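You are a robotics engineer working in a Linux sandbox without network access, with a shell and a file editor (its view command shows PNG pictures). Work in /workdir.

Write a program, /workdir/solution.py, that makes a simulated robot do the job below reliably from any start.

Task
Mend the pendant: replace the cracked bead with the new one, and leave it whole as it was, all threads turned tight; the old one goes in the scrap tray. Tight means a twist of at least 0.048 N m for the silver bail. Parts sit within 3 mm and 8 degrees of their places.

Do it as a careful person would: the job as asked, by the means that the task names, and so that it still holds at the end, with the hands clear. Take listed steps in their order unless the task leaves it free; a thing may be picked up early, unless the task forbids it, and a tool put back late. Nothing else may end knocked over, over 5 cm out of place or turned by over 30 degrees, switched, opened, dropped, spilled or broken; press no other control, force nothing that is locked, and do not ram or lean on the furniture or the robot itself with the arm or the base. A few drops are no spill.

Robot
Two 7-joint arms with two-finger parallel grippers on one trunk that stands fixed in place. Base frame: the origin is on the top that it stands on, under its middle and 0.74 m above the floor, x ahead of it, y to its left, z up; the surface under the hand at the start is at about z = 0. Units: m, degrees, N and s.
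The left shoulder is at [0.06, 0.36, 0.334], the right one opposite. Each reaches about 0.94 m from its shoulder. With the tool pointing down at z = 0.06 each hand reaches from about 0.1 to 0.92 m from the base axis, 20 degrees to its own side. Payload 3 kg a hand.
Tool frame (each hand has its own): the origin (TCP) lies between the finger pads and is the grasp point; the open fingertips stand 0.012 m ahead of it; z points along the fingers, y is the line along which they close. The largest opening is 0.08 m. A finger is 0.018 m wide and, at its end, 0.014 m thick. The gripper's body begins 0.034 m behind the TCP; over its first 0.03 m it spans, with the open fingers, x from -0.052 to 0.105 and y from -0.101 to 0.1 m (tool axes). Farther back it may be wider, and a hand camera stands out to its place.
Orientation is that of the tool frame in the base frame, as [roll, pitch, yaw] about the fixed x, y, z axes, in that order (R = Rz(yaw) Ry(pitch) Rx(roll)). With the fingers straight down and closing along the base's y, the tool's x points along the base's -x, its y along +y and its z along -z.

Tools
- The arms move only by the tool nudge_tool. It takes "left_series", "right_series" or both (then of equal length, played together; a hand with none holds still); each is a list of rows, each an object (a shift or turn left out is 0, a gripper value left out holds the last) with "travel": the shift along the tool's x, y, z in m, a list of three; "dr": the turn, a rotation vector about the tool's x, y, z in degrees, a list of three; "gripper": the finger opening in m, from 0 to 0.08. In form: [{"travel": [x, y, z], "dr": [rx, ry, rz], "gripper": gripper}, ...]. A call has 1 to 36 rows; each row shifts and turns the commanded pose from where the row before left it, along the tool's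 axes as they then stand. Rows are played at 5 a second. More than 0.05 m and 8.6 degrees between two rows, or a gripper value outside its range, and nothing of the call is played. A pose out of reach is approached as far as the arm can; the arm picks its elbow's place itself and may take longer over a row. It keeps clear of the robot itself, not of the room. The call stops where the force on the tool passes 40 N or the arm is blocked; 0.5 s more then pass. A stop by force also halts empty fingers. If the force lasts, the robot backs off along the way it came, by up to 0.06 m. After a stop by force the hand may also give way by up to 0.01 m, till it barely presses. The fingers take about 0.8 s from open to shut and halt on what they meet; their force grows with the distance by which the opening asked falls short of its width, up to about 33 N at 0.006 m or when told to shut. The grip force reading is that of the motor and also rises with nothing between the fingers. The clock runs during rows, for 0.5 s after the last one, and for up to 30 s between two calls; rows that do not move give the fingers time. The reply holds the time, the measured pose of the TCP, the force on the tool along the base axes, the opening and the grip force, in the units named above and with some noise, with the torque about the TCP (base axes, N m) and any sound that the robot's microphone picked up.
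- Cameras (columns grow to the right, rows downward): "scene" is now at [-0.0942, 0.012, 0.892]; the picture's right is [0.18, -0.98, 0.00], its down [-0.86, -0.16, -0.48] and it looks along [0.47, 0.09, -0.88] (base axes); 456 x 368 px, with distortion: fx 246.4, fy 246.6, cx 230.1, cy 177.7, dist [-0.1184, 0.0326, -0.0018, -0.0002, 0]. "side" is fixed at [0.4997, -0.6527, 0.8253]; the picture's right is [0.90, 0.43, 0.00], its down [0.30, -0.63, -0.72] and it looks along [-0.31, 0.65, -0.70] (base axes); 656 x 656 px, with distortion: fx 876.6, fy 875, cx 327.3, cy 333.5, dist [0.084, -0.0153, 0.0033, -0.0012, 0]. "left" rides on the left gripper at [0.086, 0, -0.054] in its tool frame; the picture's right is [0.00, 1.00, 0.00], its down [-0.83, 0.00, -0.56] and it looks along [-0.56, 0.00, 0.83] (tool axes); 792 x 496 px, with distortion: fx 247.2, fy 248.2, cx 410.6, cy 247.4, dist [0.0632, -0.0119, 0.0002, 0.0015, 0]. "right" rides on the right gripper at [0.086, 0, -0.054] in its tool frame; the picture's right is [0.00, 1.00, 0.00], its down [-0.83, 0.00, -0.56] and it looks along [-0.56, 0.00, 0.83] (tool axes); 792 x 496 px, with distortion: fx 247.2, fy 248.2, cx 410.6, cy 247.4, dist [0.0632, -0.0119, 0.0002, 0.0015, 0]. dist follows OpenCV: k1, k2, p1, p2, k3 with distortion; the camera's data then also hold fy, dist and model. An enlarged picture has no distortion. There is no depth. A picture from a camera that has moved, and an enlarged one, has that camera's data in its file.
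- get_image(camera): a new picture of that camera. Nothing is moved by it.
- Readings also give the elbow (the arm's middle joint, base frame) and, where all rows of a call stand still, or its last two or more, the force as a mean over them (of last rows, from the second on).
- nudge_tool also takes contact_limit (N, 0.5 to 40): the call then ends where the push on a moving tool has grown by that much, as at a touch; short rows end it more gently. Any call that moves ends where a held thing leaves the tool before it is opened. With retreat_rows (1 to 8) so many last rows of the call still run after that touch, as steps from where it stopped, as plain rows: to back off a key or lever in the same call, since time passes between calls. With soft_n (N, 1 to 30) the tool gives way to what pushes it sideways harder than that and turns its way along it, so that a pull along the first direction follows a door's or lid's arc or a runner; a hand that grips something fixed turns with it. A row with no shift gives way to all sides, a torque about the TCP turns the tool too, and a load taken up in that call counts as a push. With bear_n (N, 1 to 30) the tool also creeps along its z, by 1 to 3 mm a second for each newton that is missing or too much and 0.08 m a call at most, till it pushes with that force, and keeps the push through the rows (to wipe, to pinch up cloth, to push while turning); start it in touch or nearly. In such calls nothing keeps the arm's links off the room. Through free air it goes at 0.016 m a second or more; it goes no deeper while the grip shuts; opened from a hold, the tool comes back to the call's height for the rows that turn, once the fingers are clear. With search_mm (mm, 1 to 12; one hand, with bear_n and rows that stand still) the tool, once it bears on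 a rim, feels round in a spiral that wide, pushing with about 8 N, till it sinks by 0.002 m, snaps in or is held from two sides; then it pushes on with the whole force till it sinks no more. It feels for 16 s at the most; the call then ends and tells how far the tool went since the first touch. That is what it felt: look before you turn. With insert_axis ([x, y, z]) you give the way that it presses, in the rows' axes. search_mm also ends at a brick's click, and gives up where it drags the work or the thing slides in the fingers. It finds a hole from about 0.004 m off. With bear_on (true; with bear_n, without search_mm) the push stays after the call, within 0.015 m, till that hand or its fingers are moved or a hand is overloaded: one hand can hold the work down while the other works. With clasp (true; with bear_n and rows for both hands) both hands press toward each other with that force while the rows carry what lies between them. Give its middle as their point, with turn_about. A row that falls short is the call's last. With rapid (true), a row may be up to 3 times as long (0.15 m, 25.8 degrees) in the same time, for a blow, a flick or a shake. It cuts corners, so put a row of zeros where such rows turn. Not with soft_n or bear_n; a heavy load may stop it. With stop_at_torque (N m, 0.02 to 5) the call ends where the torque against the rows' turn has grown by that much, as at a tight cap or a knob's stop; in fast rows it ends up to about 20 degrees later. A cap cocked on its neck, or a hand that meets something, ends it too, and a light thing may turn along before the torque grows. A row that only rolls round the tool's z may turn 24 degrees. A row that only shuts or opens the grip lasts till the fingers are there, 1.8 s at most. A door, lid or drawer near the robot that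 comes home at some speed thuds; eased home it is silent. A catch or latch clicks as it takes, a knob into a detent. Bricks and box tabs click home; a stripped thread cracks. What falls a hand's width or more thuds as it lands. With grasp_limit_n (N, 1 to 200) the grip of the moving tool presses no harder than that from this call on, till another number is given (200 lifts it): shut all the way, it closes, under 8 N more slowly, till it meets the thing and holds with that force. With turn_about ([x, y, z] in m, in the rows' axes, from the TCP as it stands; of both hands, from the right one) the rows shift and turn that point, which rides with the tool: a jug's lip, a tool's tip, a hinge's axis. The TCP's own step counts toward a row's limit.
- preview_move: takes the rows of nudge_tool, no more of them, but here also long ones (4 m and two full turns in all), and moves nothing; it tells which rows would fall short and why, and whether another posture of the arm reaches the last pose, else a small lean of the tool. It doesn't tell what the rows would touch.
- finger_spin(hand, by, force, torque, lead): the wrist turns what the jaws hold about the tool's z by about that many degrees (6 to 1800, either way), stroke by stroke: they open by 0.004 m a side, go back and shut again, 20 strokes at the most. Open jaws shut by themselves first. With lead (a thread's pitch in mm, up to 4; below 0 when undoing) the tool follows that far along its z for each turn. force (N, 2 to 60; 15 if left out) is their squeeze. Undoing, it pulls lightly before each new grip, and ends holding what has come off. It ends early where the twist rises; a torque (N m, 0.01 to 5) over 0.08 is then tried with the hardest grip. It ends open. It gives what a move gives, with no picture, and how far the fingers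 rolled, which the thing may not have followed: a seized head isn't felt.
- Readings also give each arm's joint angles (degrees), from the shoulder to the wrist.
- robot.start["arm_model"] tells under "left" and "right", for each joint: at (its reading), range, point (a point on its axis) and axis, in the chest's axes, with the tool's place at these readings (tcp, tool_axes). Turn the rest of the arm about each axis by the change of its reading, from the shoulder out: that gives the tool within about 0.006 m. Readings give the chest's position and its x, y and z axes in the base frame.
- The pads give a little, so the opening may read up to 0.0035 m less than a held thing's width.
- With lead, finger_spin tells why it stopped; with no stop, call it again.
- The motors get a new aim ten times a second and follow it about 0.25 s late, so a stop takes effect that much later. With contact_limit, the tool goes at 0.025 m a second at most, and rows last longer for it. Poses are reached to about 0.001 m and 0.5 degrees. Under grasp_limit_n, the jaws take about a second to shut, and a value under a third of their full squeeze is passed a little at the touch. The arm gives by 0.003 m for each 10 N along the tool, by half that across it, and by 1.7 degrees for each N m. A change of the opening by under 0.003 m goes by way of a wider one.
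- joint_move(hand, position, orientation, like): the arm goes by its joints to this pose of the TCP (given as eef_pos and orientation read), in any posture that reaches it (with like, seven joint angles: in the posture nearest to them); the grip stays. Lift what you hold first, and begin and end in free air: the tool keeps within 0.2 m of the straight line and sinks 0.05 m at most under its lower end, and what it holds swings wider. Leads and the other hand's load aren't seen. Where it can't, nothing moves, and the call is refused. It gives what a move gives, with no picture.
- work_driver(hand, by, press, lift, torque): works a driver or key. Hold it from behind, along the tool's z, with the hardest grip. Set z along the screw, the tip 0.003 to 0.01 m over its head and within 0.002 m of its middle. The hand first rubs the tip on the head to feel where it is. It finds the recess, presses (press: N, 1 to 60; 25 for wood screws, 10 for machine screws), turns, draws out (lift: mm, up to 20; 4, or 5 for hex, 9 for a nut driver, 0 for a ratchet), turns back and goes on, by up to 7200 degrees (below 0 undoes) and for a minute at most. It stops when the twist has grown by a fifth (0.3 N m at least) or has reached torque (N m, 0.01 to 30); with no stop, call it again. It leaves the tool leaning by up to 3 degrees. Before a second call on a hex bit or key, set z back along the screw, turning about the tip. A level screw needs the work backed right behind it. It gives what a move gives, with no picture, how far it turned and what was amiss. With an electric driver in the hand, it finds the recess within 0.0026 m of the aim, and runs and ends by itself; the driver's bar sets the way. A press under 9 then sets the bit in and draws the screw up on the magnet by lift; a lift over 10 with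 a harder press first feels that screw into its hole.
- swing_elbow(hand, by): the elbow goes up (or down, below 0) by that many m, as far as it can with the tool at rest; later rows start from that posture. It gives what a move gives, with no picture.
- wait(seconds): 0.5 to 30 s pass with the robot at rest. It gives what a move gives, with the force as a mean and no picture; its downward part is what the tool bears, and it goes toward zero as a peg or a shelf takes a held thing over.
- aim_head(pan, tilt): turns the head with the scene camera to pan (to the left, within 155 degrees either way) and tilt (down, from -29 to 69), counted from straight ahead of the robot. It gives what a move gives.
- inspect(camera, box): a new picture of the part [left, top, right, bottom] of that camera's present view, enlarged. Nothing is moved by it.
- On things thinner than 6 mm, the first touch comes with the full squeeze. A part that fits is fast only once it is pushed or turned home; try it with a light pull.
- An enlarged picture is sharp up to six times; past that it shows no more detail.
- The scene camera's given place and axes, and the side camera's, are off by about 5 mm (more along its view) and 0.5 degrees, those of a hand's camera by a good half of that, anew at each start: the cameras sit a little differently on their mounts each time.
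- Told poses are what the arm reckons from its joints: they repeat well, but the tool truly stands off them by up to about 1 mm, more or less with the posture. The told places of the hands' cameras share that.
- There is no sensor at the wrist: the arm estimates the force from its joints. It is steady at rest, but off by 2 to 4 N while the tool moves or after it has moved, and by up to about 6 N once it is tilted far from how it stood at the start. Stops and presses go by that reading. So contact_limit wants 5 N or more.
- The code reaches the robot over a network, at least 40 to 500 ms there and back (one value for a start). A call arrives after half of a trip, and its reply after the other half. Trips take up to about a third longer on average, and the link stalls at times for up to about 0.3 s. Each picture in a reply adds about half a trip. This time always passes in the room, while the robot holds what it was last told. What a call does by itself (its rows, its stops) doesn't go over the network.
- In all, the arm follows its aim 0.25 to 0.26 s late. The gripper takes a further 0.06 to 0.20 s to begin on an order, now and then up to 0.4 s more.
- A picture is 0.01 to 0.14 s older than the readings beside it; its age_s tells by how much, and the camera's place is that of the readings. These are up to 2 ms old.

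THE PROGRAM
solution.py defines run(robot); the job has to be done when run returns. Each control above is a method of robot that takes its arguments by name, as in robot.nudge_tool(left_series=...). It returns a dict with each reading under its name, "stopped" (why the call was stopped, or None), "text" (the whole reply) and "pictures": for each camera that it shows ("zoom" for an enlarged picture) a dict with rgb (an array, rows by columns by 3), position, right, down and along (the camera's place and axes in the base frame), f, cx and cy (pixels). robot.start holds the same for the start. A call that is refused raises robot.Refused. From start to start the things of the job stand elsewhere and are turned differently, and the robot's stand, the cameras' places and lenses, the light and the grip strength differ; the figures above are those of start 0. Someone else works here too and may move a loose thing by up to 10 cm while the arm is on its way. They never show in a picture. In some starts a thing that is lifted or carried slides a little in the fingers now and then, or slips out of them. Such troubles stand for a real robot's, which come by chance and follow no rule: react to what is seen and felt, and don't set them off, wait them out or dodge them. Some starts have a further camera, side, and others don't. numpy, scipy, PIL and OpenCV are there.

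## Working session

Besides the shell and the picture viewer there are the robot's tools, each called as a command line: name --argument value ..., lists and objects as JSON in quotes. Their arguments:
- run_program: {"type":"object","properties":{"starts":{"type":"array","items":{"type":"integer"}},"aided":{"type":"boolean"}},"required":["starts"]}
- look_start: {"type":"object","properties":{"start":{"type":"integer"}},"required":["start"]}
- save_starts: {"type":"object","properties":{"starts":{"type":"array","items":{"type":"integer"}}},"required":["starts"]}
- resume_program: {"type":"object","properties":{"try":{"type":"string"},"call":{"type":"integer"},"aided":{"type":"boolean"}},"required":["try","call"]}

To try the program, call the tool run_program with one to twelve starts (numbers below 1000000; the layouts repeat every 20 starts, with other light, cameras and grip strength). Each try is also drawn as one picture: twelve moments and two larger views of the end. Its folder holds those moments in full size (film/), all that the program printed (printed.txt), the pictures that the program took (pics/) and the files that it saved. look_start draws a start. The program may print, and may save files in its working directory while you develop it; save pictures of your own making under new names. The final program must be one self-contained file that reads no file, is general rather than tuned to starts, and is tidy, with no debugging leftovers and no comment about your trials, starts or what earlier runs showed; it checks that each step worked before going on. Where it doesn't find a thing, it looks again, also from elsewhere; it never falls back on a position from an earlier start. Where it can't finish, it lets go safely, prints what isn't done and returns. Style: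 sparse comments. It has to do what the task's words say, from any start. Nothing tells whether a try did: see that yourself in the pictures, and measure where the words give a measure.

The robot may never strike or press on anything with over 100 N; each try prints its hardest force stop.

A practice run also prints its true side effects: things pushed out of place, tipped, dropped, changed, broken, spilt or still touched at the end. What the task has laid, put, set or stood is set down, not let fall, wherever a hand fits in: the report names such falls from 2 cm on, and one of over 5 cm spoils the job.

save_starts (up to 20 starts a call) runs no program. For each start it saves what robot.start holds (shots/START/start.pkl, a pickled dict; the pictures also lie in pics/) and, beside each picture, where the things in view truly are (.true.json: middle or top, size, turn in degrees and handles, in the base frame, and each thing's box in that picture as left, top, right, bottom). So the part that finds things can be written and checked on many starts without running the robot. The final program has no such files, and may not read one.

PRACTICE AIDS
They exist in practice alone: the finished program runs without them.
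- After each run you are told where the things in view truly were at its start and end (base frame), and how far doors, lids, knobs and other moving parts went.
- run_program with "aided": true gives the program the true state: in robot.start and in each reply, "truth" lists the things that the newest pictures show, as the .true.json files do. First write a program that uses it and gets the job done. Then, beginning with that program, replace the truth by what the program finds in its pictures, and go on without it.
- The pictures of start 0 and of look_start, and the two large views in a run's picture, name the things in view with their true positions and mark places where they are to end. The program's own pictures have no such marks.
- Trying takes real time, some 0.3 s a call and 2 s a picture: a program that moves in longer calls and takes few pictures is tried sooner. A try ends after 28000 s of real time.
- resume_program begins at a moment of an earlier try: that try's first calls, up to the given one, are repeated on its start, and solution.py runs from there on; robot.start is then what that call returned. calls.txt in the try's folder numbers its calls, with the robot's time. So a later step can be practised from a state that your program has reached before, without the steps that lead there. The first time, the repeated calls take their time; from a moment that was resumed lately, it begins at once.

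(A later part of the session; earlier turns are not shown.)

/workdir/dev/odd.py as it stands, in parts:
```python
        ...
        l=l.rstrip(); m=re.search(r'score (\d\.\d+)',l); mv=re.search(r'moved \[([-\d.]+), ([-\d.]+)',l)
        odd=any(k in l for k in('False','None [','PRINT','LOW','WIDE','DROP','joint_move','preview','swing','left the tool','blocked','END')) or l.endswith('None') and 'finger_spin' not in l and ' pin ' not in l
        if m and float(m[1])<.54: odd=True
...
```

```bash
cd /workdir/dev; cp ../solution.py sol_031.py; python odd.py 031 200; sed -n '/STEP bail loose -> tight/,$p' ../runs/031_start109/log.txt | cut -c1-210
```

```text
== 031_start100
 6.8 joint_move {'hand': 'left', 'position': [0.38, 0.05, 0.36], 'orientation': [180, 0, 180], 'like': [44.09061955080086, 0.0, 0.0, 137.1, 0.0, 73.3, 44.09061955080086]} [0.3799, 0.0496, 0.3597] [1.3
 17.0 sight fit [ 0.2102 -0.0201 0.1402] score 0.68 moved [0.7, 2.4, -1.8] n=1 up [-0.0, 0.0, 1.0] None
 17.0 bail 0.14024526218017871 [[0.22, -0.37, 0.31], 0.6] ring -89.8 vice yaw None
 101.5 sight fit [ 0.2103 -0.0201 0.1417] score 0.67 moved [0.1, -0.0, -0.5] n=1 up [-0.0, 0.0, 1.0] None
 101.5 bail 0.14174117434969066 [[0.21, -0.37, 0.38], 0.4] ring 134.0 vice yaw None
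 171.3 sight fit [ 0.2104 -0.0197 0.1400] score 0.65 moved [0.1, 0.3, -0.2] n=1 up [0.0, -0.0, 1.0] None
 279.4 measure new bead False fit [ 0.1689 -0.1795 0.0190] score 0.05 moved [2.0, -3.2, -0.0] n=19 up [-0.94, 0.35, -0.0] [] ring 0.0
 279.4 STEP new bead lost -> pin
 284.6 STEP new bead loose -> pin
 284.6 preview left hand would fall short: row 7, 9 (row 7: the arm would meet the other arm; short by 0.032 m and 2.0 degrees; no clear posture reaches the last pose from here; it does
 284.6 preview left hand would fall short: row 7, 9 (row 7: the arm would meet the other arm; short by 0.018 m and 1.0 degrees; no clear posture reaches the last pose from here; it does
 284.6 preview left hand would fall short: row 7, 8 (row 7: the arm would meet the other arm; short by 0.039 m and 4.0 degrees; another posture of the arm reaches the last pose)
 284.6 preview left hand would fall short: row 6, 7, 8 (row 6: the arm would meet the other arm; short by 0.006 m and 1.0 degrees; another posture of the arm reaches the last pose)
 284.6 choose left (array([ 0.1135, -0.1611, 0.0250]), -122, 0, 'room', 0.38)
 462.9 sight fit [ 0.2103 -0.0200 0.1416] score 0.67 moved [0.1, -0.3, -0.4] n=1 up [-0.0, 0.0, 1.0] None
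 462.9 bail 0.1415772901676698 [[0.22, -0.38, 0.36], 0.5] ring -90.0 vice yaw None
 533.3 sight fit [ 0.2102 -0.0201 0.1395] score 0.67 moved [-0.1, -0.1, -2.5] n=1 up [-0.0, 0.0, 1.0] None
 533.3 bail 0.1395112561888446 [[0.21, -0.36, 0.34], 0.5] ring -90.7 vice yaw None
== 031_start101
 8.9 joint_move {'hand': 'left', 'position': [0.38, 0.05, 0.36], 'orientation': [180, 0, 180], 'like': [44.09061955080086, 0.0, 0.0, 137.0, 0.0, 73.8, 44.09061955080086]} [0.3801, 0.0496, 0.36] [-1.6,
 16.5 joint_move {'hand': 'left', 'position': [0.45, 0.34, 0.41], 'orientation': [180, 0, 180], 'like': [2.935673446421167, 0.0, 0.0, 134.7, 0.0, 64.2, 2.935673446421167]} [0.45, 0.3405, 0.4103] [-2.8
 18.1 joint_move {'hand': 'right', 'position': [0.38, -0.05, 0.36], 'orientation': [180, 0, 180], 'like': [44.09061955080086, 0.0, 0.0, 137.1, 0.0, 73.9, 44.09061955080086]} [0.3795, -0.0498, 0.3595] 
 25.1 sight fit [0.2092 0.0798 0.1396] score 0.71 moved [-0.3, 0.3, -2.4] n=1 up [0.0, 0.0, 1.0] None
 25.1 bail 0.13958315189121118 [[0.2, -0.36, 0.38], 0.4] ring -89.1 vice yaw None
 113.2 sight fit [0.2095 0.0799 0.1414] score 0.69 moved [0.3, 0.1, -0.2] n=1 up [0.0, -0.0, 1.0] None
 113.2 bail 0.14140962926397874 [[0.2, -0.35, 0.36], 0.4] ring 156.6 vice yaw None
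 168.1 WIDE ELBOW right [0.141, -0.4608, 0.6339] [0.38, -0.0507, 0.3603] [-80.2, 30.3, 130.8]
 170.9 WIDE ELBOW right [0.147, -0.4402, 0.6391] [0.1893, -0.0447, 0.1901] [-72.7, 28.9, 134.3]
 187.7 sight fit [0.2094 0.0794 0.1397] score 0.72 moved [-0.1, -0.6, 0.2] n=1 up [0.0, 0.0, 1.0] None
 228.6 WIDE ELBOW right [0.1899, -0.488, 0.605] [0.3803, -0.0497, 0.3593] [-67.2, 39.6, 121.8]
 231.2 WIDE ELBOW right [0.1908, -0.4939, 0.6021] [0.2336, -0.0739, 0.1902] [-68.4, 40.0, 118.9]
 241.2 WIDE ELBOW right [0.1901, -0.494, 0.602] [0.2357, -0.0747, 0.1902] [-68.7, 39.9, 118.9]
 243.0 WIDE ELBOW right [0.1741, -0.545, 0.5779] [0.2352, -0.075, 0.2992] [-73.8, 51.1, 135.3]
 247.8 joint_move {'hand': 'right', 'position': [0.38, -0.05, 0.36], 'orientation': [180, 0, 180], 'like': [44.09061955080086, 0.0, 0.0, 156.1, 0.0, 69.6, 44.09061955080086]} [0.38, -0.0499, 0.36] [0.
 403.9 sits_well False fit [0.2117 0.0796 0.1591] score 0.79 moved [1.6, 0.1, -0.0] n=1 up [0.0, -0.0, 1.0] [ 0.0002 -0.0000 0.0095] tcp [0.2103 0.0795 0.1686]
 415.7 STEP pink bead loose -> pin
 429.3 STEP pink bead held -> pin
 516.8 sight fit [0.2096 0.0797 0.1411] score 0.70 moved [-0.0, -0.1, -0.6] n=1 up [-0.0, 0.0, 1.0] None
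 516.8 bail 0.14110982675659578 [[0.2, -0.37, 0.32], 0.5] ring 91.7 vice yaw None
 592.5 sight fit [0.2095 0.0793 0.1394] score 0.71 moved [-0.0, -0.4, -2.3] n=1 up [0.0, 0.0, 1.0] None
 592.5 bail 0.13941224198444532 [[0.19, -0.36, 0.38], 0.4] ring 90.0 vice yaw None
== 031_start102
 7.5 joint_move {'hand': 'left', 'position': [0.38, 0.05, 0.36], 'orientation': [180, 0, 180], 'like': [44.09061955080086, 0.0, 0.0, 137.2, 0.0, 73.3, 44.09061955080086]} [0.3799, 0.0496, 0.3597] [-0.
 17.7 sight fit [ 0.2098 -0.0702 0.1402] score 0.67 moved [0.3, 1.8, -1.8] n=1 up [-0.0, 0.0, 1.0] None
 17.7 bail 0.14023480024580265 [[0.2, -0.37, 0.33], 0.5] ring -90.0 vice yaw None
 101.7 sight fit [ 0.2102 -0.0703 0.1417] score 0.68 moved [0.3, -0.1, -0.5] n=1 up [0.0, 0.0, 1.0] None
 101.7 bail 0.14172452923126844 [[0.21, -0.37, 0.4], 0.4] ring 132.2 vice yaw None
 170.5 sight fit [ 0.2099 -0.0700 0.1404] score 0.71 moved [-0.3, 0.3, 0.2] n=1 up [0.0, -0.0, 1.0] None
 211.7 lower short 2.8 [0.1593 0.0000 0.0241] [1.7, 0.0, 0.1]
 445.6 joint_move {'hand': 'left', 'position': [0.38, 0.05, 0.36], 'orientation': [180, 0, 180], 'like': [44.09061955080086, 0.0, 0.0, 138.6, 0.0, 55.8, 44.09061955080086]} [0.3797, 0.0495, 0.3601] [1
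 452.6 sight fit [ 0.2100 -0.0703 0.1417] score 0.67 moved [0.4, -0.4, -0.7] n=1 up [-0.0, 0.0, 1.0] None
 452.6 bail 0.14166638227191689 [[0.23, -0.38, 0.36], 0.5] ring -90.4 vice yaw None
 520.8 sight fit [ 0.2095 -0.0703 0.1404] score 0.67 moved [-0.6, -0.1, -2.0] n=1 up [-0.0, -0.0, 1.0] None
 520.8 bail 0.1403696679020303 [[0.2, -0.37, 0.29], 0.6] ring -93.3 vice yaw None
== 031_start103
 7.9 joint_move {'hand': 'left', 'position': [0.38, 0.05, 0.36], 'orientation': [180, 0, 180], 'like': [44.09061955080086, 0.0, 0.0, 137.3, 0.0, 73.2, 44.09061955080086]} [0.3797, 0.0494, 0.3603] [0.6
 18.8 sight fit [ 0.2098 -0.0200 0.1398] score 0.65 moved [0.3, 1.0, -2.2] n=1 up [-0.0, 0.0, 1.0] None
 18.8 bail 0.1397621474545502 [[0.22, -0.38, 0.48], 0.3] ring -84.3 vice yaw None
 103.3 sight fit [ 0.2099 -0.0198 0.1417] score 0.66 moved [0.1, 0.2, -0.0] n=1 up [-0.0, 0.0, 1.0] None
 103.3 bail 0.1417400064933685 [[0.2, -0.37, 0.44], 0.3] ring 131.7 vice yaw None
 174.3 sight fit [ 0.2100 -0.0196 0.1401] score 0.64 moved [0.1, 0.2, 0.3] n=1 up [0.0, -0.0, 1.0] None
 398.2 joint_move {'hand': 'left', 'position': [0.38, 0.05, 0.36], 'orientation': [180, 0, 180], 'like': [44.09061955080086, 0.0, 0.0, 130.2, 0.0, 58.2, 44.09061955080086]} [0.3795, 0.0502, 0.3599] [-
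 405.4 lower short 9.3 [ 0.2110 -0.0202 0.1466] [0.3, 1.3, -0.1]
 428.3 sits_well True fit [ 0.2098 -0.0198 0.1601] score 0.52 moved [-0.3, 0.1, 0.0] n=1 up [-0.0, -0.0, 1.0] [-0.0002 -0.0001 0.0082] tcp [ 0.2098 -0.0196 0.1683]
 483.2 sight fit [ 0.2100 -0.0198 0.1414] score 0.65 moved [0.1, -0.1, -0.6] n=1 up [-0.0, 0.0, 1.0] None
 483.2 bail 0.14142152740717598 [[0.21, -0.38, 0.37], 0.5] ring -84.7 vice yaw None
 555.5 sight fit [ 0.2105 -0.0196 0.1398] score 0.64 moved [0.5, 0.2, -2.2] n=1 up [-0.0, 0.0, 1.0] None
 555.5 bail 0.13982094037480722 [[0.21, -0.37, 0.4], 0.4] ring -90.6 vice yaw None
 564.4 sight fit [ 0.2106 -0.0197 0.1399] score 0.65 moved [0.1, -0.0, -2.2] n=1 up [-0.0, 0.0, 1.0] None
 564.4 bail 0.1398587618824055 [[0.21, -0.38, 0.47], 0.3] ring -90.3 vice yaw None
 587.8 sight fit [ 0.2102 -0.0196 0.1401] score 0.64 moved [-0.4, 0.0, -2.0] n=1 up [-0.0, 0.0, 1.0] None
 587.8 bail 0.14005832412935063 [[0.22, -0.38, 0.41], 0.4] ring -87.8 vice yaw None
== 031_start104
 6.5 joint_move {'hand': 'left', 'position': [0.38, 0.05, 0.36], 'orientation': [180, 0, 180], 'like': [44.09061955080086, 0.0, 0.0, 137.1, 0.0, 73.4, 44.09061955080086]} [0.3798, 0.0497, 0.3595] [0.7
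 17.4 sight fit [ 0.2103 -0.0197 0.1400] score 0.64 moved [-2.2, -0.2, -2.0] n=1 up [-0.0, 0.0, 1.0] None
 17.4 bail 0.14002311997527142 [[0.22, -0.4, 0.27], 0.7] ring -90.7 vice yaw None
 104.2 sight fit [ 0.2102 -0.0196 0.1421] score 0.59 moved [-0.1, 0.1, 0.0] n=1 up [-0.0, -0.0, 1.0] None
 104.2 bail 0.14206849068383842 [[0.22, -0.39, 0.26], 0.8] ring 133.6 vice yaw None
 176.3 sight fit [ 0.2103 -0.0196 0.1403] score 0.58 moved [0.1, -0.0, 0.3] n=1 up [-0.0, -0.0, 1.0] None
 288.3 choose left (array([ 0.1187, -0.0089, 0.0250]), -164, -15, 'room', 0.18)
 298.4 measure new bead False fit [ 0.1191 -0.0143 0.0160] score 0.10 moved [4.3, -4.3, -0.0] n=19 up [-0.0, -0.0, 1.0] [] ring 0.0
 298.4 STEP new bead lost -> pin
 306.6 STEP new bead loose -> pin
 396.6 joint_move {'hand': 'left', 'position': [0.38, 0.05, 0.36], 'orientation': [180, 0, 180], 'like': [44.09061955080086, 0.0, 0.0, 133.2, 0.0, 61.1, 44.09061955080086]} [0.3797, 0.0499, 0.3597] [0
 507.4 sight fit [ 0.2103 -0.0195 0.1417] score 0.63 moved [0.0, -0.2, -0.6] n=1 up [-0.0, -0.0, 1.0] None
 507.4 bail 0.14166331944822172 [[0.22, -0.39, 0.25], 0.8] ring -90.6 vice yaw None
 586.2 sight fit [ 0.2102 -0.0194 0.1405] score 0.64 moved [-0.0, 0.1, -1.8] n=1 up [-0.0, -0.0, 1.0] None
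 586.2 bail 0.14046190048854199 [[0.22, -0.4, 0.21], 0.9] ring -91.4 vice yaw None
== 031_start105
 7.8 joint_move {'hand': 'left', 'position': [0.38, 0.05, 0.36], 'orientation': [180, 0, 180], 'like': [44.09061955080086, 0.0, 0.0, 137.2, 0.0, 73.4, 44.09061955080086]} [0.3797, 0.0499, 0.3601] [1.5
 19.3 sight fit [ 0.2102 -0.0197 0.1395] score 0.65 moved [0.7, 1.3, -2.5] n=1 up [0.0, 0.0, 1.0] None
 19.3 bail 0.1395148530554828 [[0.24, -0.4, 0.14], 1.1] ring -91.3 vice yaw None
 106.2 sight fit [ 0.2101 -0.0196 0.1415] score 0.63 moved [-0.1, 0.1, -0.0] n=1 up [-0.0, -0.0, 1.0] None
 106.2 bail 0.1414836831043498 [[0.24, -0.39, 0.21], 0.9] ring 132.4 vice yaw None
 180.2 sight fit [ 0.2101 -0.0193 0.1399] score 0.59 moved [0.0, 0.3, 0.4] n=1 up [-0.0, -0.0, 1.0] None
 324.4 STEP new bead loose -> pin
 342.6 STEP new bead held -> pin
 365.8 joint_move {'hand': 'left', 'position': [0.38, 0.05, 0.36], 'orientation': [180, 0, 180], 'like': [44.09061955080086, 0.0, 0.0, 144.4, 0.0, 66.1, 44.09061955080086]} [0.3799, 0.0496, 0.3602] [-
 522.4 sight fit [ 0.2100 -0.0198 0.1411] score 0.64 moved [-0.1, -0.4, -0.8] n=1 up [-0.0, -0.0, 1.0] None
 522.4 bail 0.1410619689092165 [[0.23, -0.39, 0.14], 1.1] ring -92.4 vice yaw None
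 593.3 sight fit [ 0.2100 -0.0204 0.1399] score 0.66 moved [0.0, -0.7, -2.0] n=1 up [-0.0, -0.0, 1.0] None
 593.3 bail 0.13989645515032928 [[0.22, -0.39, 0.19], 1.0] ring -94.8 vice yaw None
== 031_start106
 8.6 joint_move {'hand': 'left', 'position': [0.38, 0.05, 0.36], 'orientation': [180, 0, 180], 'like': [44.09061955080086, 0.0, 0.0, 137.1, 0.0, 73.5, 44.09061955080086]} [0.3792, 0.0496, 0.3604] [-0.
 16.3 joint_move {'hand': 'left', 'position': [0.45, 0.34, 0.41], 'orientation': [180, 0, 180], 'like': [2.935673446421167, 0.0, 0.0, 134.9, 0.0, 64.1, 2.935673446421167]} [0.45, 0.3406, 0.41] [0.9, -
 18.1 joint_move {'hand': 'right', 'position': [0.38, -0.05, 0.36], 'orientation': [180, 0, 180], 'like': [44.09061955080086, 0.0, 0.0, 137.2, 0.0, 73.6, 44.09061955080086]} [0.3794, -0.0497, 0.3602] 
 25.1 sight fit [0.2098 0.0802 0.1400] score 0.67 moved [0.3, 0.7, -2.0] n=1 up [-0.0, 0.0, 1.0] None
 25.1 bail 0.1399826505028576 [[0.22, -0.36, 0.23], 0.8] ring -89.1 vice yaw None
 104.0 sight fit [0.2099 0.0803 0.1414] score 0.67 moved [0.1, 0.2, -0.6] n=1 up [-0.0, -0.0, 1.0] None
 104.0 bail 0.14141548265187306 [[0.22, -0.36, 0.37], 0.5] ring 156.3 vice yaw None
 161.1 joint_move {'hand': 'right', 'position': [0.38, -0.05, 0.36], 'orientation': [180, 0, 180], 'like': [44.09061955080086, 0.0, 0.0, 136.8, 0.0, 56.1, 44.09061955080086]} [0.3797, -0.0497, 0.3598]
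 179.5 sight fit [0.2098 0.0801 0.1400] score 0.62 moved [-0.1, -0.3, 0.0] n=1 up [0.0, 0.0, 1.0] None
 307.8 STEP new bead loose -> pin
 325.1 STEP new bead held -> pin
 436.4 sits_well True fit [0.2105 0.0809 0.1593] score 0.47 moved [0.5, 0.9, 0.0] n=1 up [0.0, 0.0, 1.0] [-0.0001 0.0000 0.0084] tcp [0.2102 0.0804 0.1677]
 493.2 sight fit [0.2098 0.0797 0.1412] score 0.67 moved [-0.0, -0.2, -0.8] n=1 up [-0.0, 0.0, 1.0] None
 493.2 bail 0.14121307894595217 [[0.22, -0.35, 0.23], 0.8] ring -87.6 vice yaw None
 567.3 sight fit [0.2099 0.0797 0.1396] score 0.67 moved [0.1, -0.0, -2.4] n=1 up [-0.0, -0.0, 1.0] None
 567.3 bail 0.13957169702147545 [[0.22, -0.35, 0.32], 0.6] ring -89.1 vice yaw None
== 031_start107
 7.7 joint_move {'hand': 'left', 'position': [0.38, 0.05, 0.36], 'orientation': [180, 0, 180], 'like': [44.09061955080086, 0.0, 0.0, 137.0, 0.0, 73.5, 44.09061955080086]} [0.38, 0.0502, 0.3596] [0.2, 
 18.9 sight fit [ 0.2103 -0.0199 0.1400] score 0.62 moved [0.8, 1.1, -2.0] n=1 up [-0.0, 0.0, 1.0] None
 18.9 bail 0.1399849579024444 [[0.2, -0.37, 0.33], 0.5] ring -90.1 vice yaw None
 104.1 sight fit [ 0.2103 -0.0198 0.1418] score 0.61 moved [-0.1, 0.1, -0.2] n=1 up [-0.0, 0.0, 1.0] None
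 104.1 bail 0.14181890300106556 [[0.2, -0.37, 0.24], 0.8] ring 132.9 vice yaw None
 175.0 sight fit [ 0.2105 -0.0197 0.1397] score 0.58 moved [0.2, 0.0, -0.2] n=1 up [0.0, -0.0, 1.0] None
 300.9 lower short 47.8 [ 0.2116 -0.0204 0.1555] [-2.2, 0.3, 1.7]
 459.9 sight fit [ 0.2104 -0.0200 0.1415] score 0.58 moved [-0.2, -0.1, -0.3] n=1 up [-0.0, -0.0, 1.0] None
 459.9 bail 0.1414610150481086 [[0.19, -0.37, 0.28], 0.7] ring -88.9 vice yaw None
 527.9 sight fit [ 0.2106 -0.0200 0.1398] score 0.62 moved [0.1, -0.1, -2.0] n=1 up [-0.0, 0.0, 1.0] None
 527.9 bail 0.1397903345680356 [[0.2, -0.37, 0.31], 0.6] ring -92.9 vice yaw None
== 031_start108
 7.4 joint_move {'hand': 'left', 'position': [0.38, 0.05, 0.36], 'orientation': [180, 0, 180], 'like': [44.09061955080086, 0.0, 0.0, 137.0, 0.0, 73.3, 44.09061955080086]} [0.3798, 0.0495, 0.36] [-1.3,
 15.8 joint_move {'hand': 'left', 'position': [0.45, 0.34, 0.41], 'orientation': [180, 0, 180], 'like': [2.935673446421167, 0.0, 0.0, 134.6, 0.0, 64.2, 2.935673446421167]} [0.4497, 0.3401, 0.4104] [-1
 18.2 joint_move {'hand': 'right', 'position': [0.38, -0.05, 0.36], 'orientation': [180, 0, 180], 'like': [44.09061955080086, 0.0, 0.0, 137.1, 0.0, 73.7, 44.09061955080086]} [0.3806, -0.0503, 0.3601] 
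 26.3 sight fit [0.2100 0.0801 0.1395] score 0.72 moved [2.0, 0.6, -2.5] n=1 up [-0.0, 0.0, 1.0] None
 26.3 bail 0.1394704190347824 [[0.23, -0.4, 0.51], 0.4] ring -89.1 vice yaw None
 114.6 sight fit [0.2097 0.0800 0.1415] score 0.65 moved [-0.3, -0.1, 0.1] n=1 up [-0.0, 0.0, 1.0] None
 114.6 bail 0.14153826175602358 [[0.23, -0.41, 0.45], 0.5] ring 160.4 vice yaw None
 174.6 joint_move {'hand': 'right', 'position': [0.38, -0.05, 0.36], 'orientation': [180, 0, 180], 'like': [44.09061955080086, 0.0, 0.0, 136.8, 0.0, 56.0, 44.09061955080086]} [0.3801, -0.0497, 0.3597]
 195.1 sight fit [0.2098 0.0798 0.1397] score 0.69 moved [0.1, -0.2, 0.3] n=1 up [0.0, 0.0, 1.0] None
< truncated lines 144-151 >
...on': [180, 0, 180], 'like': [44.09061955080086, 0.0, 0.0, 137.3, 0.0, 73.2, 44.09061955080086]} [0.3799, -0.0495, 0.3601] 
 30.2 sight fit [ 0.2098 -0.0199 0.1396] score 0.63 moved [0.3, -1.9, -2.4] n=1 up [-0.0, 0.0, 1.0] None
 30.2 bail 0.13961011985066832 [[0.16, -0.37, 0.22], 0.8] ring -88.9 vice yaw None
 122.0 sight fit [ 0.2096 -0.0201 0.1416] score 0.58 moved [-0.3, -0.2, -0.0] n=1 up [-0.0, 0.0, 1.0] None
 122.0 bail 0.1415604644972662 [[0.16, -0.36, 0.23], 0.8] ring 146.8 vice yaw None
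 193.0 sight fit [ 0.2099 -0.0201 0.1392] score 0.60 moved [0.3, -0.0, -0.4] n=1 up [0.0, 0.0, 1.0] None
 225.8 joint_move {'hand': 'right', 'position': [0.38, -0.05, 0.36], 'orientation': [180, 0, 180], 'like': [44.09061955080086, 0.0, 0.0, 134.7, 0.0, 59.7, 44.09061955080086]} [0.3798, -0.0503, 0.3603]
 301.6 pin 15 fit [ 0.2095 -0.0199 0.1392] score 0.52 moved [-0.3, 0.0, -0.0] n=1 up [0.0, 0.0, 1.0] None
 364.1 lower short 2.5 [ 0.2101 -0.0195 0.1097] [-2.5, -0.6, -0.4]
 405.5 lower short 5.2 [ 0.2088 -0.0198 0.1177] [-2.7, 0.1, -0.9]
 467.6 sits_well False fit [ 0.2076 -0.0206 0.1587] score 0.67 moved [-1.7, -0.4, -0.0] n=1 up [-0.0, -0.0, 1.0] [ 0.0001 -0.0000 0.0090] tcp [ 0.2094 -0.0202 0.1677]
 482.6 STEP pink bead loose -> pin
 500.2 STEP pink bead held -> pin
 541.5 lower short 2.2 [ 0.2103 -0.0199 0.1513] [-2.2, -2.4, -0.1]
 602.6 sight fit [ 0.2104 -0.0199 0.1407] score 0.61 moved [0.2, 0.1, -0.5] n=1 up [-0.0, 0.0, 1.0] None
 602.6 bail 0.14067854537950356 [[0.16, -0.36, 0.24], 0.7] ring -87.4 vice yaw None
 685.3 sight fit [ 0.2104 -0.0199 0.1394] score 0.63 moved [-0.0, -0.0, -1.8] n=1 up [-0.0, 0.0, 1.0] None
 685.3 bail 0.13943937822040364 [[0.16, -0.35, 0.17], 1.0] ring -105.4 vice yaw None
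 696.3 sight fit [ 0.2103 -0.0198 0.1393] score 0.62 moved [-0.1, 0.1, -1.9] n=1 up [-0.0, 0.0, 1.0] None
 696.3 bail 0.13934679654678933 [[0.16, -0.35, 0.17], 0.9] ring -104.4 vice yaw None
 732.4 sight fit [ 0.2102 -0.0201 0.1394] score 0.62 moved [-0.0, -0.2, -1.8] n=1 up [-0.0, 0.0, 1.0] None
 732.4 bail 0.13937703722422837 [[0.15, -0.35, 0.19], 0.9] ring -104.6 vice yaw None
 743.5 sight fit [ 0.2103 -0.0199 0.1396] score 0.64 moved [0.1, 0.1, -1.6] n=1 up [-0.0, 0.0, 1.0] None
 743.5 bail 0.13956108462842928 [[0.16, -0.35, 0.2], 0.9] ring -104.8 vice yaw None
 826.3 sight fit [ 0.2105 -0.0217 0.1411] score 0.61 moved [0.2, -1.8, -0.1] n=1 up [-0.0, 0.0, 1.0] None
 826.3 bail 0.14106960754844852 [[0.14, -0.37, 0.17], 1.0] ring 111.8 vice yaw None
 921.5 sits_well False fit [ 0.2089 -0.0228 0.1590] score 0.54 moved [-1.9, -0.7, -0.0] n=1 up [-0.0, -0.0, 1.0] [0.0001 0.0000 0.0082] tcp [ 0.2109 -0.0221 0.1672]
 945.5 joint_move {'hand': 'right', 'position': [0.38, -0.05, 0.36], 'orientation': [180, 0, 180], 'like': [44.09061955080086, 0.0, 0.0, 134.3, 0.0, 60.0, 44.09061955080086]} [0.3801, -0.0502, 0.3598]
1030.7 sight fit [ 0.2106 -0.0217 0.1410] score 0.63 moved [0.5, 0.5, -0.3] n=1 up [-0.0, 0.0, 1.0] None
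1030.7 bail 0.14095328756559197 [[0.15, -0.36, 0.26], 0.7] ring -85.8 vice yaw None
1112.5 sight fit [ 0.2105 -0.0219 0.1397] score 0.62 moved [-0.1, -0.2, -1.5] n=1 up [-0.0, -0.0, 1.0] None
1112.5 bail 0.13966284041037136 [[0.16, -0.36, 0.21], 0.8] ring -89.0 vice yaw None
== 031_start110
 8.8 joint_move {'hand': 'left', 'position': [0.38, 0.05, 0.36], 'orientation': [180, 0, 180], 'like': [44.09061955080086, 0.0, 0.0, 137.0, 0.0, 73.7, 44.09061955080086]} [0.3801, 0.0496, 0.3599] [-1.
 16.6 joint_move {'hand': 'left', 'position': [0.45, 0.34, 0.41], 'orientation': [180, 0, 180], 'like': [2.935673446421167, 0.0, 0.0, 134.5, 0.0, 64.5, 2.935673446421167]} [0.45, 0.3406, 0.4104] [-0.6
 18.9 joint_move {'hand': 'right', 'position': [0.38, -0.05, 0.36], 'orientation': [180, 0, 180], 'like': [44.09061955080086, 0.0, 0.0, 136.9, 0.0, 73.9, 44.09061955080086]} [0.3801, -0.05, 0.3596] [0
 26.7 sight fit [0.2105 0.0803 0.1406] score 0.64 moved [1.0, -0.7, -1.4] n=1 up [-0.0, 0.0, 1.0] None
 26.7 bail 0.14055042541853305 [[0.21, -0.35, 0.21], 0.8] ring -89.0 vice yaw None
 108.2 sight fit [0.2106 0.0800 0.1420] score 0.63 moved [0.1, -0.3, -0.5] n=1 up [-0.0, -0.0, 1.0] None
 108.2 bail 0.14202784454496695 [[0.21, -0.33, 0.21], 0.9] ring 160.2 vice yaw None
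 166.9 joint_move {'hand': 'right', 'position': [0.38, -0.05, 0.36], 'orientation': [180, 0, 180], 'like': [44.09061955080086, 0.0, 0.0, 136.8, 0.0, 56.1, 44.09061955080086]} [0.38, -0.05, 0.3602] [0.
 186.4 sight fit [0.2105 0.0800 0.1405] score 0.65 moved [-0.1, -0.1, -0.0] n=1 up [0.0, 0.0, 1.0] None
 319.9 STEP new bead loose -> pin
 338.0 STEP new bead held -> pin
 344.6 sits_well False fit [0.2112 0.0805 0.1600] score 0.67 moved [1.2, 0.4, 0.0] n=1 up [-0.0, 0.0, 1.0] [0.0001 0.0000 0.0083] tcp [0.2101 0.0801 0.1683]
 356.4 STEP new bead loose -> pin
 370.5 STEP new bead held -> pin
 467.9 joint_move {'hand': 'right', 'position': [0.38, -0.05, 0.36], 'orientation': [180, 0, 180], 'like': [44.09061955080086, 0.0, 0.0, 136.2, 0.0, 59.2, 44.09061955080086]} [0.3801, -0.0495, 0.3596]
 543.1 sight fit [0.2104 0.0801 0.1420] score 0.65 moved [0.2, -0.1, -0.5] n=1 up [-0.0, -0.0, 1.0] None
 543.1 bail 0.14198164529714538 [[0.21, -0.36, 0.22], 0.8] ring 91.8 vice yaw None
 616.6 sight fit [0.2104 0.0799 0.1407] score 0.64 moved [0.0, -0.2, -1.9] n=1 up [-0.0, -0.0, 1.0] None
 616.6 bail 0.14066176351231102 [[0.22, -0.36, 0.15], 1.0] ring 88.4 vice yaw None
== 031_start113
 7.6 joint_move {'hand': 'left', 'position': [0.38, 0.05, 0.36], 'orientation': [180, 0, 180], 'like': [44.09061955080086, 0.0, 0.0, 137.1, 0.0, 73.5, 44.09061955080086]} [0.3796, 0.0496, 0.3598] [0.1
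 17.9 sight fit [ 0.2101 -0.0699 0.1403] score 0.64 moved [-0.9, -0.9, -1.7] n=1 up [-0.0, -0.0, 1.0] None
 17.9 bail 0.14033509299235897 [[0.2, -0.38, 0.21], 0.9] ring -89.7 vice yaw None
 102.3 sight fit [ 0.2101 -0.0697 0.1418] score 0.63 moved [-0.0, 0.2, -0.5] n=1 up [-0.0, 0.0, 1.0] None
 102.3 bail 0.14179641548531613 [[0.21, -0.39, 0.26], 0.7] ring 132.5 vice yaw None
 172.2 sight fit [ 0.2103 -0.0701 0.1397] score 0.55 moved [0.2, -0.4, -0.6] n=1 up [0.0, -0.0, 1.0] None
 291.0 SOUND ['heard: thud\nstopped in row 7 (left hand): the held thing left the tool']
 291.0 nudge_tool {} [0.2877, -0.0568, 0.1898] [-1.4, -0.4, 0.6] w 0.0 rolled None | stopped in row 7 (left hand): the held thing left the tool; the commanded pose is now the
 291.0 PRINT new bead: the left hand stopped in row 7 (left hand): the held thing left the tool; the commanded pose is now the measured one
 294.5 STEP new bead lost -> pin
 296.7 STEP new bead loose -> pin
 310.2 STEP new bead held -> pin
 420.0 lower short 2.4 [ 0.2098 -0.0694 0.1513] [0.7, 0.5, 1.8]
 421.1 lower short 2.4 [ 0.2098 -0.0694 0.1513] [-0.6, 0.5, 2.4]
 481.6 joint_move {'hand': 'left', 'position': [0.38, 0.05, 0.36], 'orientation': [180, 0, 180], 'like': [44.09061955080086, 0.0, 0.0, 135.1, 0.0, 75.6, 44.09061955080086]} [0.38, 0.0502, 0.3595] [-1.
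 488.4 sight fit [ 0.2100 -0.0700 0.1415] score 0.63 moved [-0.3, -0.1, -0.2] n=1 up [-0.0, -0.0, 1.0] None
 488.4 bail 0.14153876706449625 [[0.2, -0.38, 0.19], 0.9] ring -88.9 vice yaw None
 556.7 sight fit [ 0.2094 -0.0700 0.1401] score 0.64 moved [-0.6, -0.0, -1.6] n=1 up [-0.0, 0.0, 1.0] None
 556.7 bail 0.14006540533879808 [[0.2, -0.38, 0.15], 1.0] ring -92.5 vice yaw None
 514.8 STEP bail loose -> tight
 514.8   choose right (array([ 0.2648, -0.0906,  0.0220]), -22, 0, 'room', 0.89)
 522.5   measure bail True fit [ 0.2640 -0.0906  0.0140] score 0.72 moved [-0.8, 0.0, -0.0] n=1 up [-0.0, 0.0, 1.0] [[0.08, -0.28, 0.23], 0.9]  ring -131.5
 527.2   lower short 0.5 [ 0.2639 -0.0905  0.0225] [-2.7, -1.8, 2.5]
 529.8   grasp bail w 0.0139 [-0.0001 -0.0000  0.0084]
 531.3 STEP bail held -> tight
 537.6   pin 19 fit [ 0.2102 -0.0200  0.1392] score 0.59 moved [0.1, 0.6, 0.0] n=1 up [0.0, 0.0, 1.0] None
 537.6   sits_well True fit [ 0.2100 -0.0208  0.1590] score 0.57 moved [-0.1, -0.1, 0.0] n=1 up [0.0, 0.0, 1.0] [-0.0000 -0.0000  0.0084]  tcp [ 0.2100 -0.0208  0.1674]
 541.5 nudge_tool {'contact_limit': 7} [0.2103, -0.0199, 0.1513] [-2.2, -2.4, -0.1] w 0.0139 rolled None | stopped in row 3 (right hand): the force on the tool changed by as much as was asked; the 
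 541.5   lower short 2.2 [ 0.2103 -0.0199  0.1513] [-2.2, -2.4, -0.1]
 542.8   lower short 1.9 [ 0.2102 -0.0198  0.1510] [-1.9, -0.8, -0.1]
 592.9 finger_spin {'hand': 'right', 'by': 720, 'force': 22, 'lead': 0.8, 'torque': 0.07} [0.2103, -0.0196, 0.1484] [0.8, 0.2, -1.4] w 0.023 rolled 720.0 | None
 592.9 STEP bail pin -> tight
 602.6   sight fit [ 0.2104 -0.0199  0.1407] score 0.61 moved [0.2, 0.1, -0.5] n=1 up [-0.0, 0.0, 1.0] None 
 602.6   bail 0.14067854537950356 [[0.16, -0.36, 0.24], 0.7] ring -87.4 vice yaw None
 607.7   lower short -0.2 [ 0.2110 -0.0197  0.1485] [-0.5, -2.0, 0.8]
 665.7 finger_spin {'hand': 'right', 'by': 770, 'force': 22, 'lead': 0.8, 'torque': 0.07} [0.2101, -0.02, 0.1475] [-0.3, -0.3, -1.6] w 0.0231 rolled 727.0 | the twist at the wrist rose to the torque asked for
 685.3   sight fit [ 0.2104 -0.0199  0.1394] score 0.63 moved [-0.0, -0.0, -1.8] n=1 up [-0.0, 0.0, 1.0] None 
 685.3   bail 0.13943937822040364 [[0.16, -0.35, 0.17], 1.0] ring -105.4 vice yaw None
 685.3 STEP bail pin -> tight
 696.3   sight fit [ 0.2103 -0.0198  0.1393] score 0.62 moved [-0.1, 0.1, -1.9] n=1 up [-0.0, 0.0, 1.0] None 
 696.3   bail 0.13934679654678933 [[0.16, -0.35, 0.17], 0.9] ring -104.4 vice yaw None
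 701.7   lower short -0.3 [ 0.2104 -0.0200  0.1470] [0.6, -1.0, 1.5]
 714.1 finger_spin {'hand': 'right', 'by': 770, 'force': 22, 'lead': 0.8, 'torque': 0.07} [0.2103, -0.0198, 0.1468] [-1.0, -1.7, 0.1] w 0.0239 rolled 10.0 | the twist at the wrist rose to the torque asked for
 732.4   sight fit [ 0.2102 -0.0201  0.1394] score 0.62 moved [-0.0, -0.2, -1.8] n=1 up [-0.0, 0.0, 1.0] None 
 732.4   bail 0.13937703722422837 [[0.15, -0.35, 0.19], 0.9] ring -104.6 vice yaw None
 732.4 STEP bail tight -> loose
 743.5   sight fit [ 0.2103 -0.0199  0.1396] score 0.64 moved [0.1, 0.1, -1.6] n=1 up [-0.0, 0.0, 1.0] None 
 743.5   bail 0.13956108462842928 [[0.16, -0.35, 0.2], 0.9] ring -104.8 vice yaw None
 748.3   lower short 0.0 [ 0.2109 -0.0204  0.1476] [0.3, -0.4, 1.6]
 813.2 finger_spin {'hand': 'right', 'by': -1800, 'force': 15, 'lead': -0.8} [0.2101, -0.0213, 0.1493] [-0.9, -1.6, -1.1] w 0.0239 rolled -960.0 | None
 813.2 STEP bail pin -> loose
 826.3   sight fit [ 0.2105 -0.0217  0.1411] score 0.61 moved [0.2, -1.8, -0.1] n=1 up [-0.0, 0.0, 1.0] None 
 826.3   bail 0.14106960754844852 [[0.14, -0.37, 0.17], 1.0] ring 111.8 vice yaw None
 831.6   lower short 0.0 [ 0.2106 -0.0224  0.1491] [-1.8, -0.4, 1.9]
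 867.5 finger_spin {'hand': 'right', 'by': -1800, 'force': 15, 'lead': -0.8} [0.2099, -0.0217, 0.1547] [-1.2, -2.6, -3.1] w 0.0143 rolled -600.0 | it has come off its thread and is still held
 867.5   grasp bail w 0.0143 [-0.0000  0.0000  0.0090]
 869.1 STEP bail held -> loose
 869.1   choose right (array([0.1450, 0.1050, 0.0225]), 20, 0, 'room', 0.99)
 885.5   lower short 0.2 [0.1453 0.1060 0.0227] [-1.6, -2.1, -0.1]
 888.8   measure bail True fit [0.1448 0.1055 0.0140] score 0.74 moved [-0.3, -0.4, -0.0] n=1 up [-0.0, 0.0, 1.0] [[0.07, -0.29, 0.57], 0.6]  ring 117.8
 888.8 STEP bail loose -> tight
 888.8   choose right (array([0.1448, 0.1055, 0.0220]), 226, 0, 'room', 0.99)
 902.1   measure bail True fit [0.1449 0.1062 0.0140] score 0.75 moved [0.2, 0.7, 0.0] n=1 up [0.0, 0.0, 1.0] [[0.05, -0.28, 0.5], 0.6]  ring 116.6
 906.6   lower short 0.2 [0.1442 0.1069 0.0222] [-1.2, -2.5, 0.5]
 909.2   grasp bail w 0.0139 [0.0001 0.0000 0.0082]
 910.8 STEP bail held -> tight
 921.5   pin 19 fit [ 0.2105 -0.0219  0.1392] score 0.60 moved [0.0, -0.2, 0.0] n=1 up [0.0, 0.0, 1.0] None
 921.5   sits_well False fit [ 0.2089 -0.0228  0.1590] score 0.54 moved [-1.9, -0.7, -0.0] n=1 up [-0.0, -0.0, 1.0] [0.0001 0.0000 0.0082]  tcp [ 0.2109 -0.0221  0.1672]
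 921.5   choose right (array([0.1451, 0.1050, 0.0217]), 20, 0, 'room', 0.99)
 933.2 nudge_tool {'contact_limit': 7} [0.1454, 0.1047, 0.0236] [-1.7, -0.9, 0.7] w 0.0139 rolled None | stopped in row 7 (right hand): the force on the tool changed by as much as was asked; the 
 933.2   lower short 1.9 [0.1454 0.1047 0.0236] [-1.7, -0.9, 0.7]
 936.5   measure bail True fit [0.1459 0.1046 0.0140] score 0.76 moved [-0.7, -0.5, 0.0] n=1 up [-0.0, 0.0, 1.0] [[0.08, -0.3, 0.44], 0.5]  ring -89.4
 936.5 STEP bail loose -> tight
 936.5   choose right (array([0.1459, 0.1046, 0.0220]), 19, 0, 'room', 1.0)
 945.5 joint_move {'hand': 'right', 'position': [0.38, -0.05, 0.36], 'orientation': [180, 0, 180], 'like': [44.09061955080086, 0.0, 0.0, 134.3, 0.0, 60.0, 44.09061955080086]} [0.3801, -0.0502, 0.3598] [-2.0, 0.
 951.4   measure bail True fit [0.1447 0.1044 0.0140] score 0.75 moved [-1.2, -0.2, -0.0] n=1 up [-0.0, 0.0, 1.0] [[0.07, -0.3, 0.44], 0.6]  ring -89.7
 955.9   lower short 0.6 [0.1441 0.1048 0.0226] [-2.3, -2.1, 1.2]
 958.5   grasp bail w 0.0139 [-0.0005 -0.0000  0.0086]
 960.0 STEP bail held -> tight
 966.1   pin 19 fit [ 0.2100 -0.0222  0.1392] score 0.60 moved [-0.5, -0.2, 0.0] n=1 up [0.0, 0.0, 1.0] None
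 966.1   sits_well True fit [ 0.2102 -0.0224  0.1587] score 0.57 moved [-0.7, -0.2, 0.0] n=1 up [0.0, 0.0, 1.0] [-0.0001  0.0000  0.0086]  tcp [ 0.2105 -0.0223  0.1673]
 970.2 nudge_tool {'contact_limit': 7} [0.2097, -0.0217, 0.1511] [-2.0, -0.6, 2.5] w 0.0139 rolled None | stopped in row 3 (right hand): the force on the tool changed by as much as was asked; the 
 970.2   lower short 1.8 [ 0.2097 -0.0217  0.1511] [-2.0, -0.6, 2.5]
 971.7 nudge_tool {'contact_limit': 7} [0.2098, -0.0218, 0.1511] [-1.5, -0.6, 1.5] w 0.0139 rolled None | stopped in row 2 (right hand): the force on the tool changed by as much as was asked; the 
 971.7   lower short 1.8 [ 0.2098 -0.0218  0.1511] [-1.5, -0.6, 1.5]
1021.1 finger_spin {'hand': 'right', 'by': 720, 'force': 22, 'lead': 0.8, 'torque': 0.07} [0.2102, -0.0218, 0.1492] [-2.7, -0.6, -0.7] w 0.0225 rolled 720.0 | None
1021.1 STEP bail pin -> tight
1030.7   sight fit [ 0.2106 -0.0217  0.1410] score 0.63 moved [0.5, 0.5, -0.3] n=1 up [-0.0, 0.0, 1.0] None 
1030.7   bail 0.14095328756559197 [[0.15, -0.36, 0.26], 0.7] ring -85.8 vice yaw None
1035.9   lower short -0.3 [ 0.2105 -0.0212  0.1487] [-0.5, 0.6, 0.7]
1092.1 finger_spin {'hand': 'right', 'by': 770, 'force': 22, 'lead': 0.8, 'torque': 0.07} [0.2104, -0.0216, 0.1478] [-2.4, -1.3, 0.2] w 0.023 rolled 701.0 | the twist at the wrist rose to the torque asked for
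1112.5   sight fit [ 0.2105 -0.0219  0.1397] score 0.62 moved [-0.1, -0.2, -1.5] n=1 up [-0.0, -0.0, 1.0] None 
1112.5   bail 0.13966284041037136 [[0.16, -0.36, 0.21], 0.8] ring -89.0 vice yaw None
1117.9 survey board [ 0.1904 -0.0225] [0.1002 0.1999] tray [0.2267 0.1185] pin [ 0.2105 -0.0219  0.1392] leaf [ 0.4202 -0.0247]
1117.9   scrapped True [0.2312 0.1222 0.0200] 
1117.9 PRINT The pendant is mended.
1123.6 END; cpu 32 wall 2308
```

View /workdir/runs/031_start109/film.png

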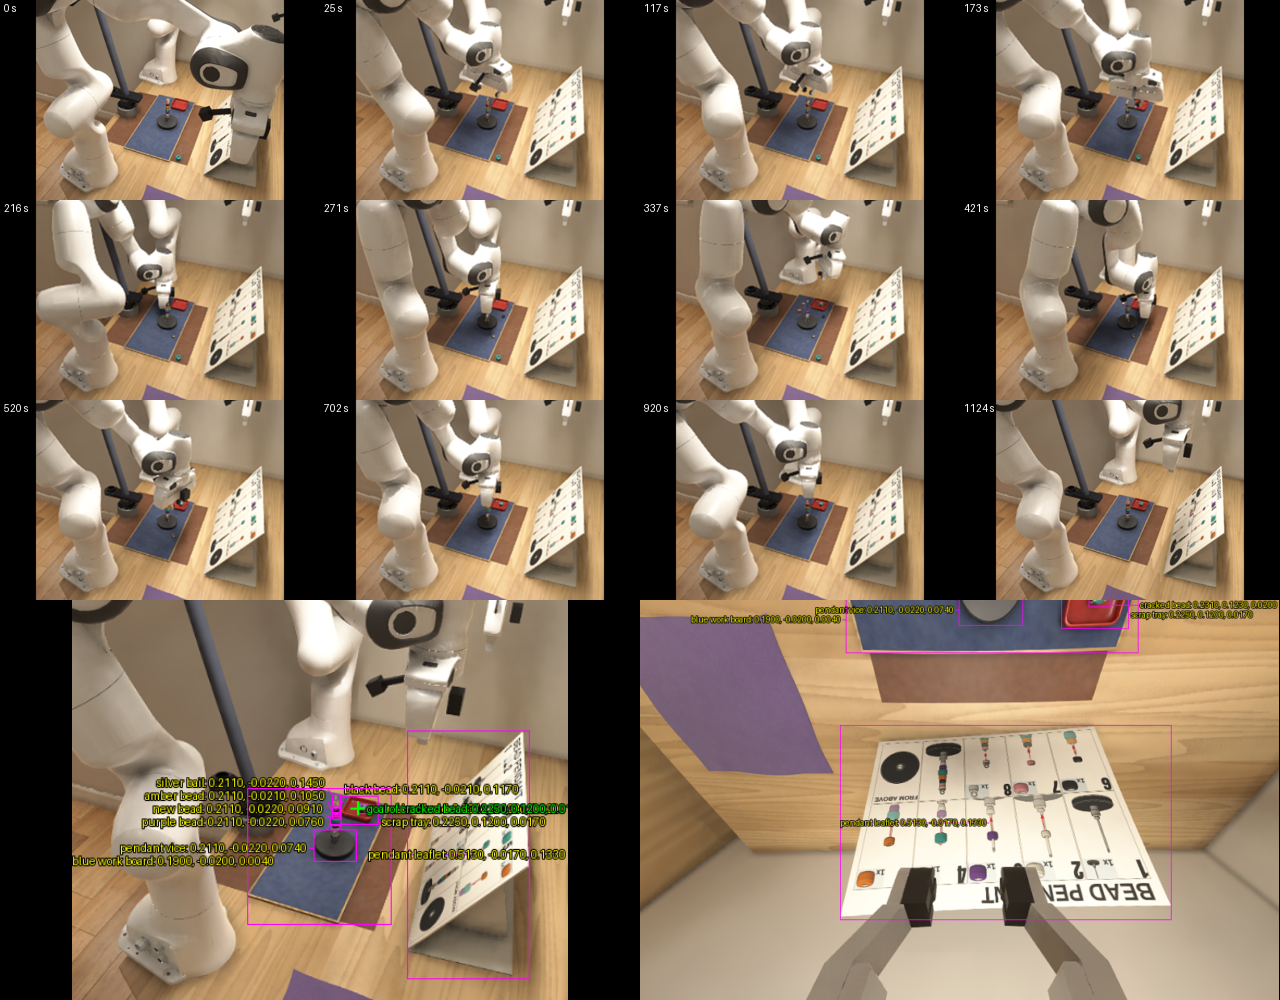

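```bash
cd /workdir/dev; sed -i "s/or l.endswith('None') and 'finger_spin' not in l and ' pin ' not in l/or re.search(r'(bail|choose \\\\w+) None', l)/; s/'joint_move',//" odd.py; sed -n '/STEP bail held -> tight/,$p' ../runs/031_start103/log.txt | cut -c1-200 | grep -v sight; echo; awk '$1>150 && $1<250' ../runs/031_start101/log.txt | cut -c1-150 | grep -E "STEP|WIDE|choose|joint"; awk '$2>160 && $2<172 || $2>220 && $2<250' ../runs/031_start101/calls.txt | tr '\n' ';'
```

```text
 423.2 STEP bail held -> tight
 428.3   pin -48 fit [ 0.2099 -0.0197  0.1401] score 0.72 moved [0.0, 0.1, 0.0] n=1 up [0.0, -0.0, 1.0] None
 428.3   sits_well True fit [ 0.2098 -0.0198  0.1601] score 0.52 moved [-0.3, 0.1, 0.0] n=1 up [-0.0, -0.0, 1.0] [-0.0002 -0.0001  0.0082]  tcp [ 0.2098 -0.0196  0.1683]
 431.2 nudge_tool {'contact_limit': 7} [0.2098, -0.0196, 0.1509] [-0.9, -0.1, 0.9] w 0.0138 rolled None | stopped in row 3 (left hand): the force on the tool changed by as much as was asked; the c
 431.2   lower short 1.1 [ 0.2098 -0.0196  0.1509] [-0.9, -0.1, 0.9]
 472.8 finger_spin {'hand': 'left', 'by': 720, 'force': 22, 'lead': 0.8, 'torque': 0.07} [0.2101, -0.0199, 0.1494] [1.1, -0.7, 1.2] w 0.023 rolled 720.0 | None
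 472.8 STEP bail pin -> tight
 483.2   bail 0.14142152740717598 [[0.21, -0.38, 0.37], 0.5] ring -84.7 vice yaw None
 487.2   lower short 0.2 [ 0.2104 -0.0197  0.1496] [0.8, 0.2, 1.8]
 537.0 finger_spin {'hand': 'left', 'by': 770, 'force': 22, 'lead': 0.8, 'torque': 0.07} [0.2102, -0.0195, 0.1483] [0.9, 0.4, 0.7] w 0.0228 rolled 728.0 | the twist at the wrist rose to the torque ask
 555.5   bail 0.13982094037480722 [[0.21, -0.37, 0.4], 0.4] ring -90.6 vice yaw None
 555.5 STEP bail pin -> tight
 564.4   bail 0.1398587618824055 [[0.21, -0.38, 0.47], 0.3] ring -90.3 vice yaw None
 568.3   lower short 0.5 [ 0.2110 -0.0199  0.1484] [0.8, 1.5, 2.7]
 579.8 finger_spin {'hand': 'left', 'by': 770, 'force': 22, 'lead': 0.8, 'torque': 0.07} [0.211, -0.02, 0.1485] [0.2, 0.3, 1.4] w 0.0228 rolled 1.0 | the twist at the wrist rose to the torque asked fo
 587.8   bail 0.14005832412935063 [[0.22, -0.38, 0.41], 0.4] ring -87.8 vice yaw None
 592.0 survey board [ 0.1900 -0.0213] [0.1004 0.2004] tray [0.2260 0.1200] pin [ 0.2102 -0.0196  0.1401] leaf [ 0.4188 -0.0660]
 592.0   scrapped True [0.2313 0.1145 0.0200] 
 592.0 PRINT The pendant is mended.
 596.5 END; cpu 21 wall 1171

 154.1 STEP bail held -> loose
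 154.1   choose right (array([ 0.1900, -0.0450,  0.0225]), 23, 0, 'room', 1.0)
 168.1 WIDE ELBOW right [0.141, -0.4608, 0.6339] [0.38, -0.0507, 0.3603] [-80.2, 30.3, 130.8]
 170.9 WIDE ELBOW right [0.147, -0.4402, 0.6391] [0.1893, -0.0447, 0.1901] [-72.7, 28.9, 134.3]
 178.8 STEP pink bead pin -> loose
 196.0 STEP pink bead held -> loose
 196.0   choose right (array([ 0.2649, -0.0302,  0.0216]), 58, 0, 'room', 1.0)
 207.7 STEP black bead pin -> loose
 222.1 STEP black bead held -> loose
 222.1   choose right (array([ 0.2347, -0.0751,  0.0217]), 13, 0, 'room', 0.99)
 228.6 WIDE ELBOW right [0.1899, -0.488, 0.605] [0.3803, -0.0497, 0.3593] [-67.2, 39.6, 121.8]
 231.2 WIDE ELBOW right [0.1908, -0.4939, 0.6021] [0.2336, -0.0739, 0.1902] [-68.4, 40.0, 118.9]
 238.9 STEP amber bead pin -> loose
 241.2 WIDE ELBOW right [0.1901, -0.494, 0.602] [0.2357, -0.0747, 0.1902] [-68.7, 39.9, 118.9]
 243.0 WIDE ELBOW right [0.1741, -0.545, 0.5779] [0.2352, -0.075, 0.2992] [-73.8, 51.1, 135.3]
 247.8 joint_move {'hand': 'right', 'position': [0.38, -0.05, 0.36], 'orientation': [180, 0, 180], 'like': [44.09061955080086, 0.0, 0.0, 156.1, 0.0, 6
32 163.4 s nudge_tool;33 165.4 s nudge_tool;34 168.1 s nudge_tool;35 170.9 s nudge_tool;67 220.1 s nudge_tool;68 222.1 s nudge_tool;69 223.1 s preview_move;70 224.1 s nudge_tool;71 225.9 s nudge_tool;72 228.6 s nudge_tool;73 231.2 s nudge_tool;74 233.2 s nudge_tool;75 234.2 s nudge_tool;76 236.3 s nudge_tool;77 237.7 s nudge_tool;78 238.9 s nudge_tool;79 239.0 s inspect;80 241.2 s nudge_tool;81 243.0 s nudge_tool;82 247.8 s joint_move;
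```

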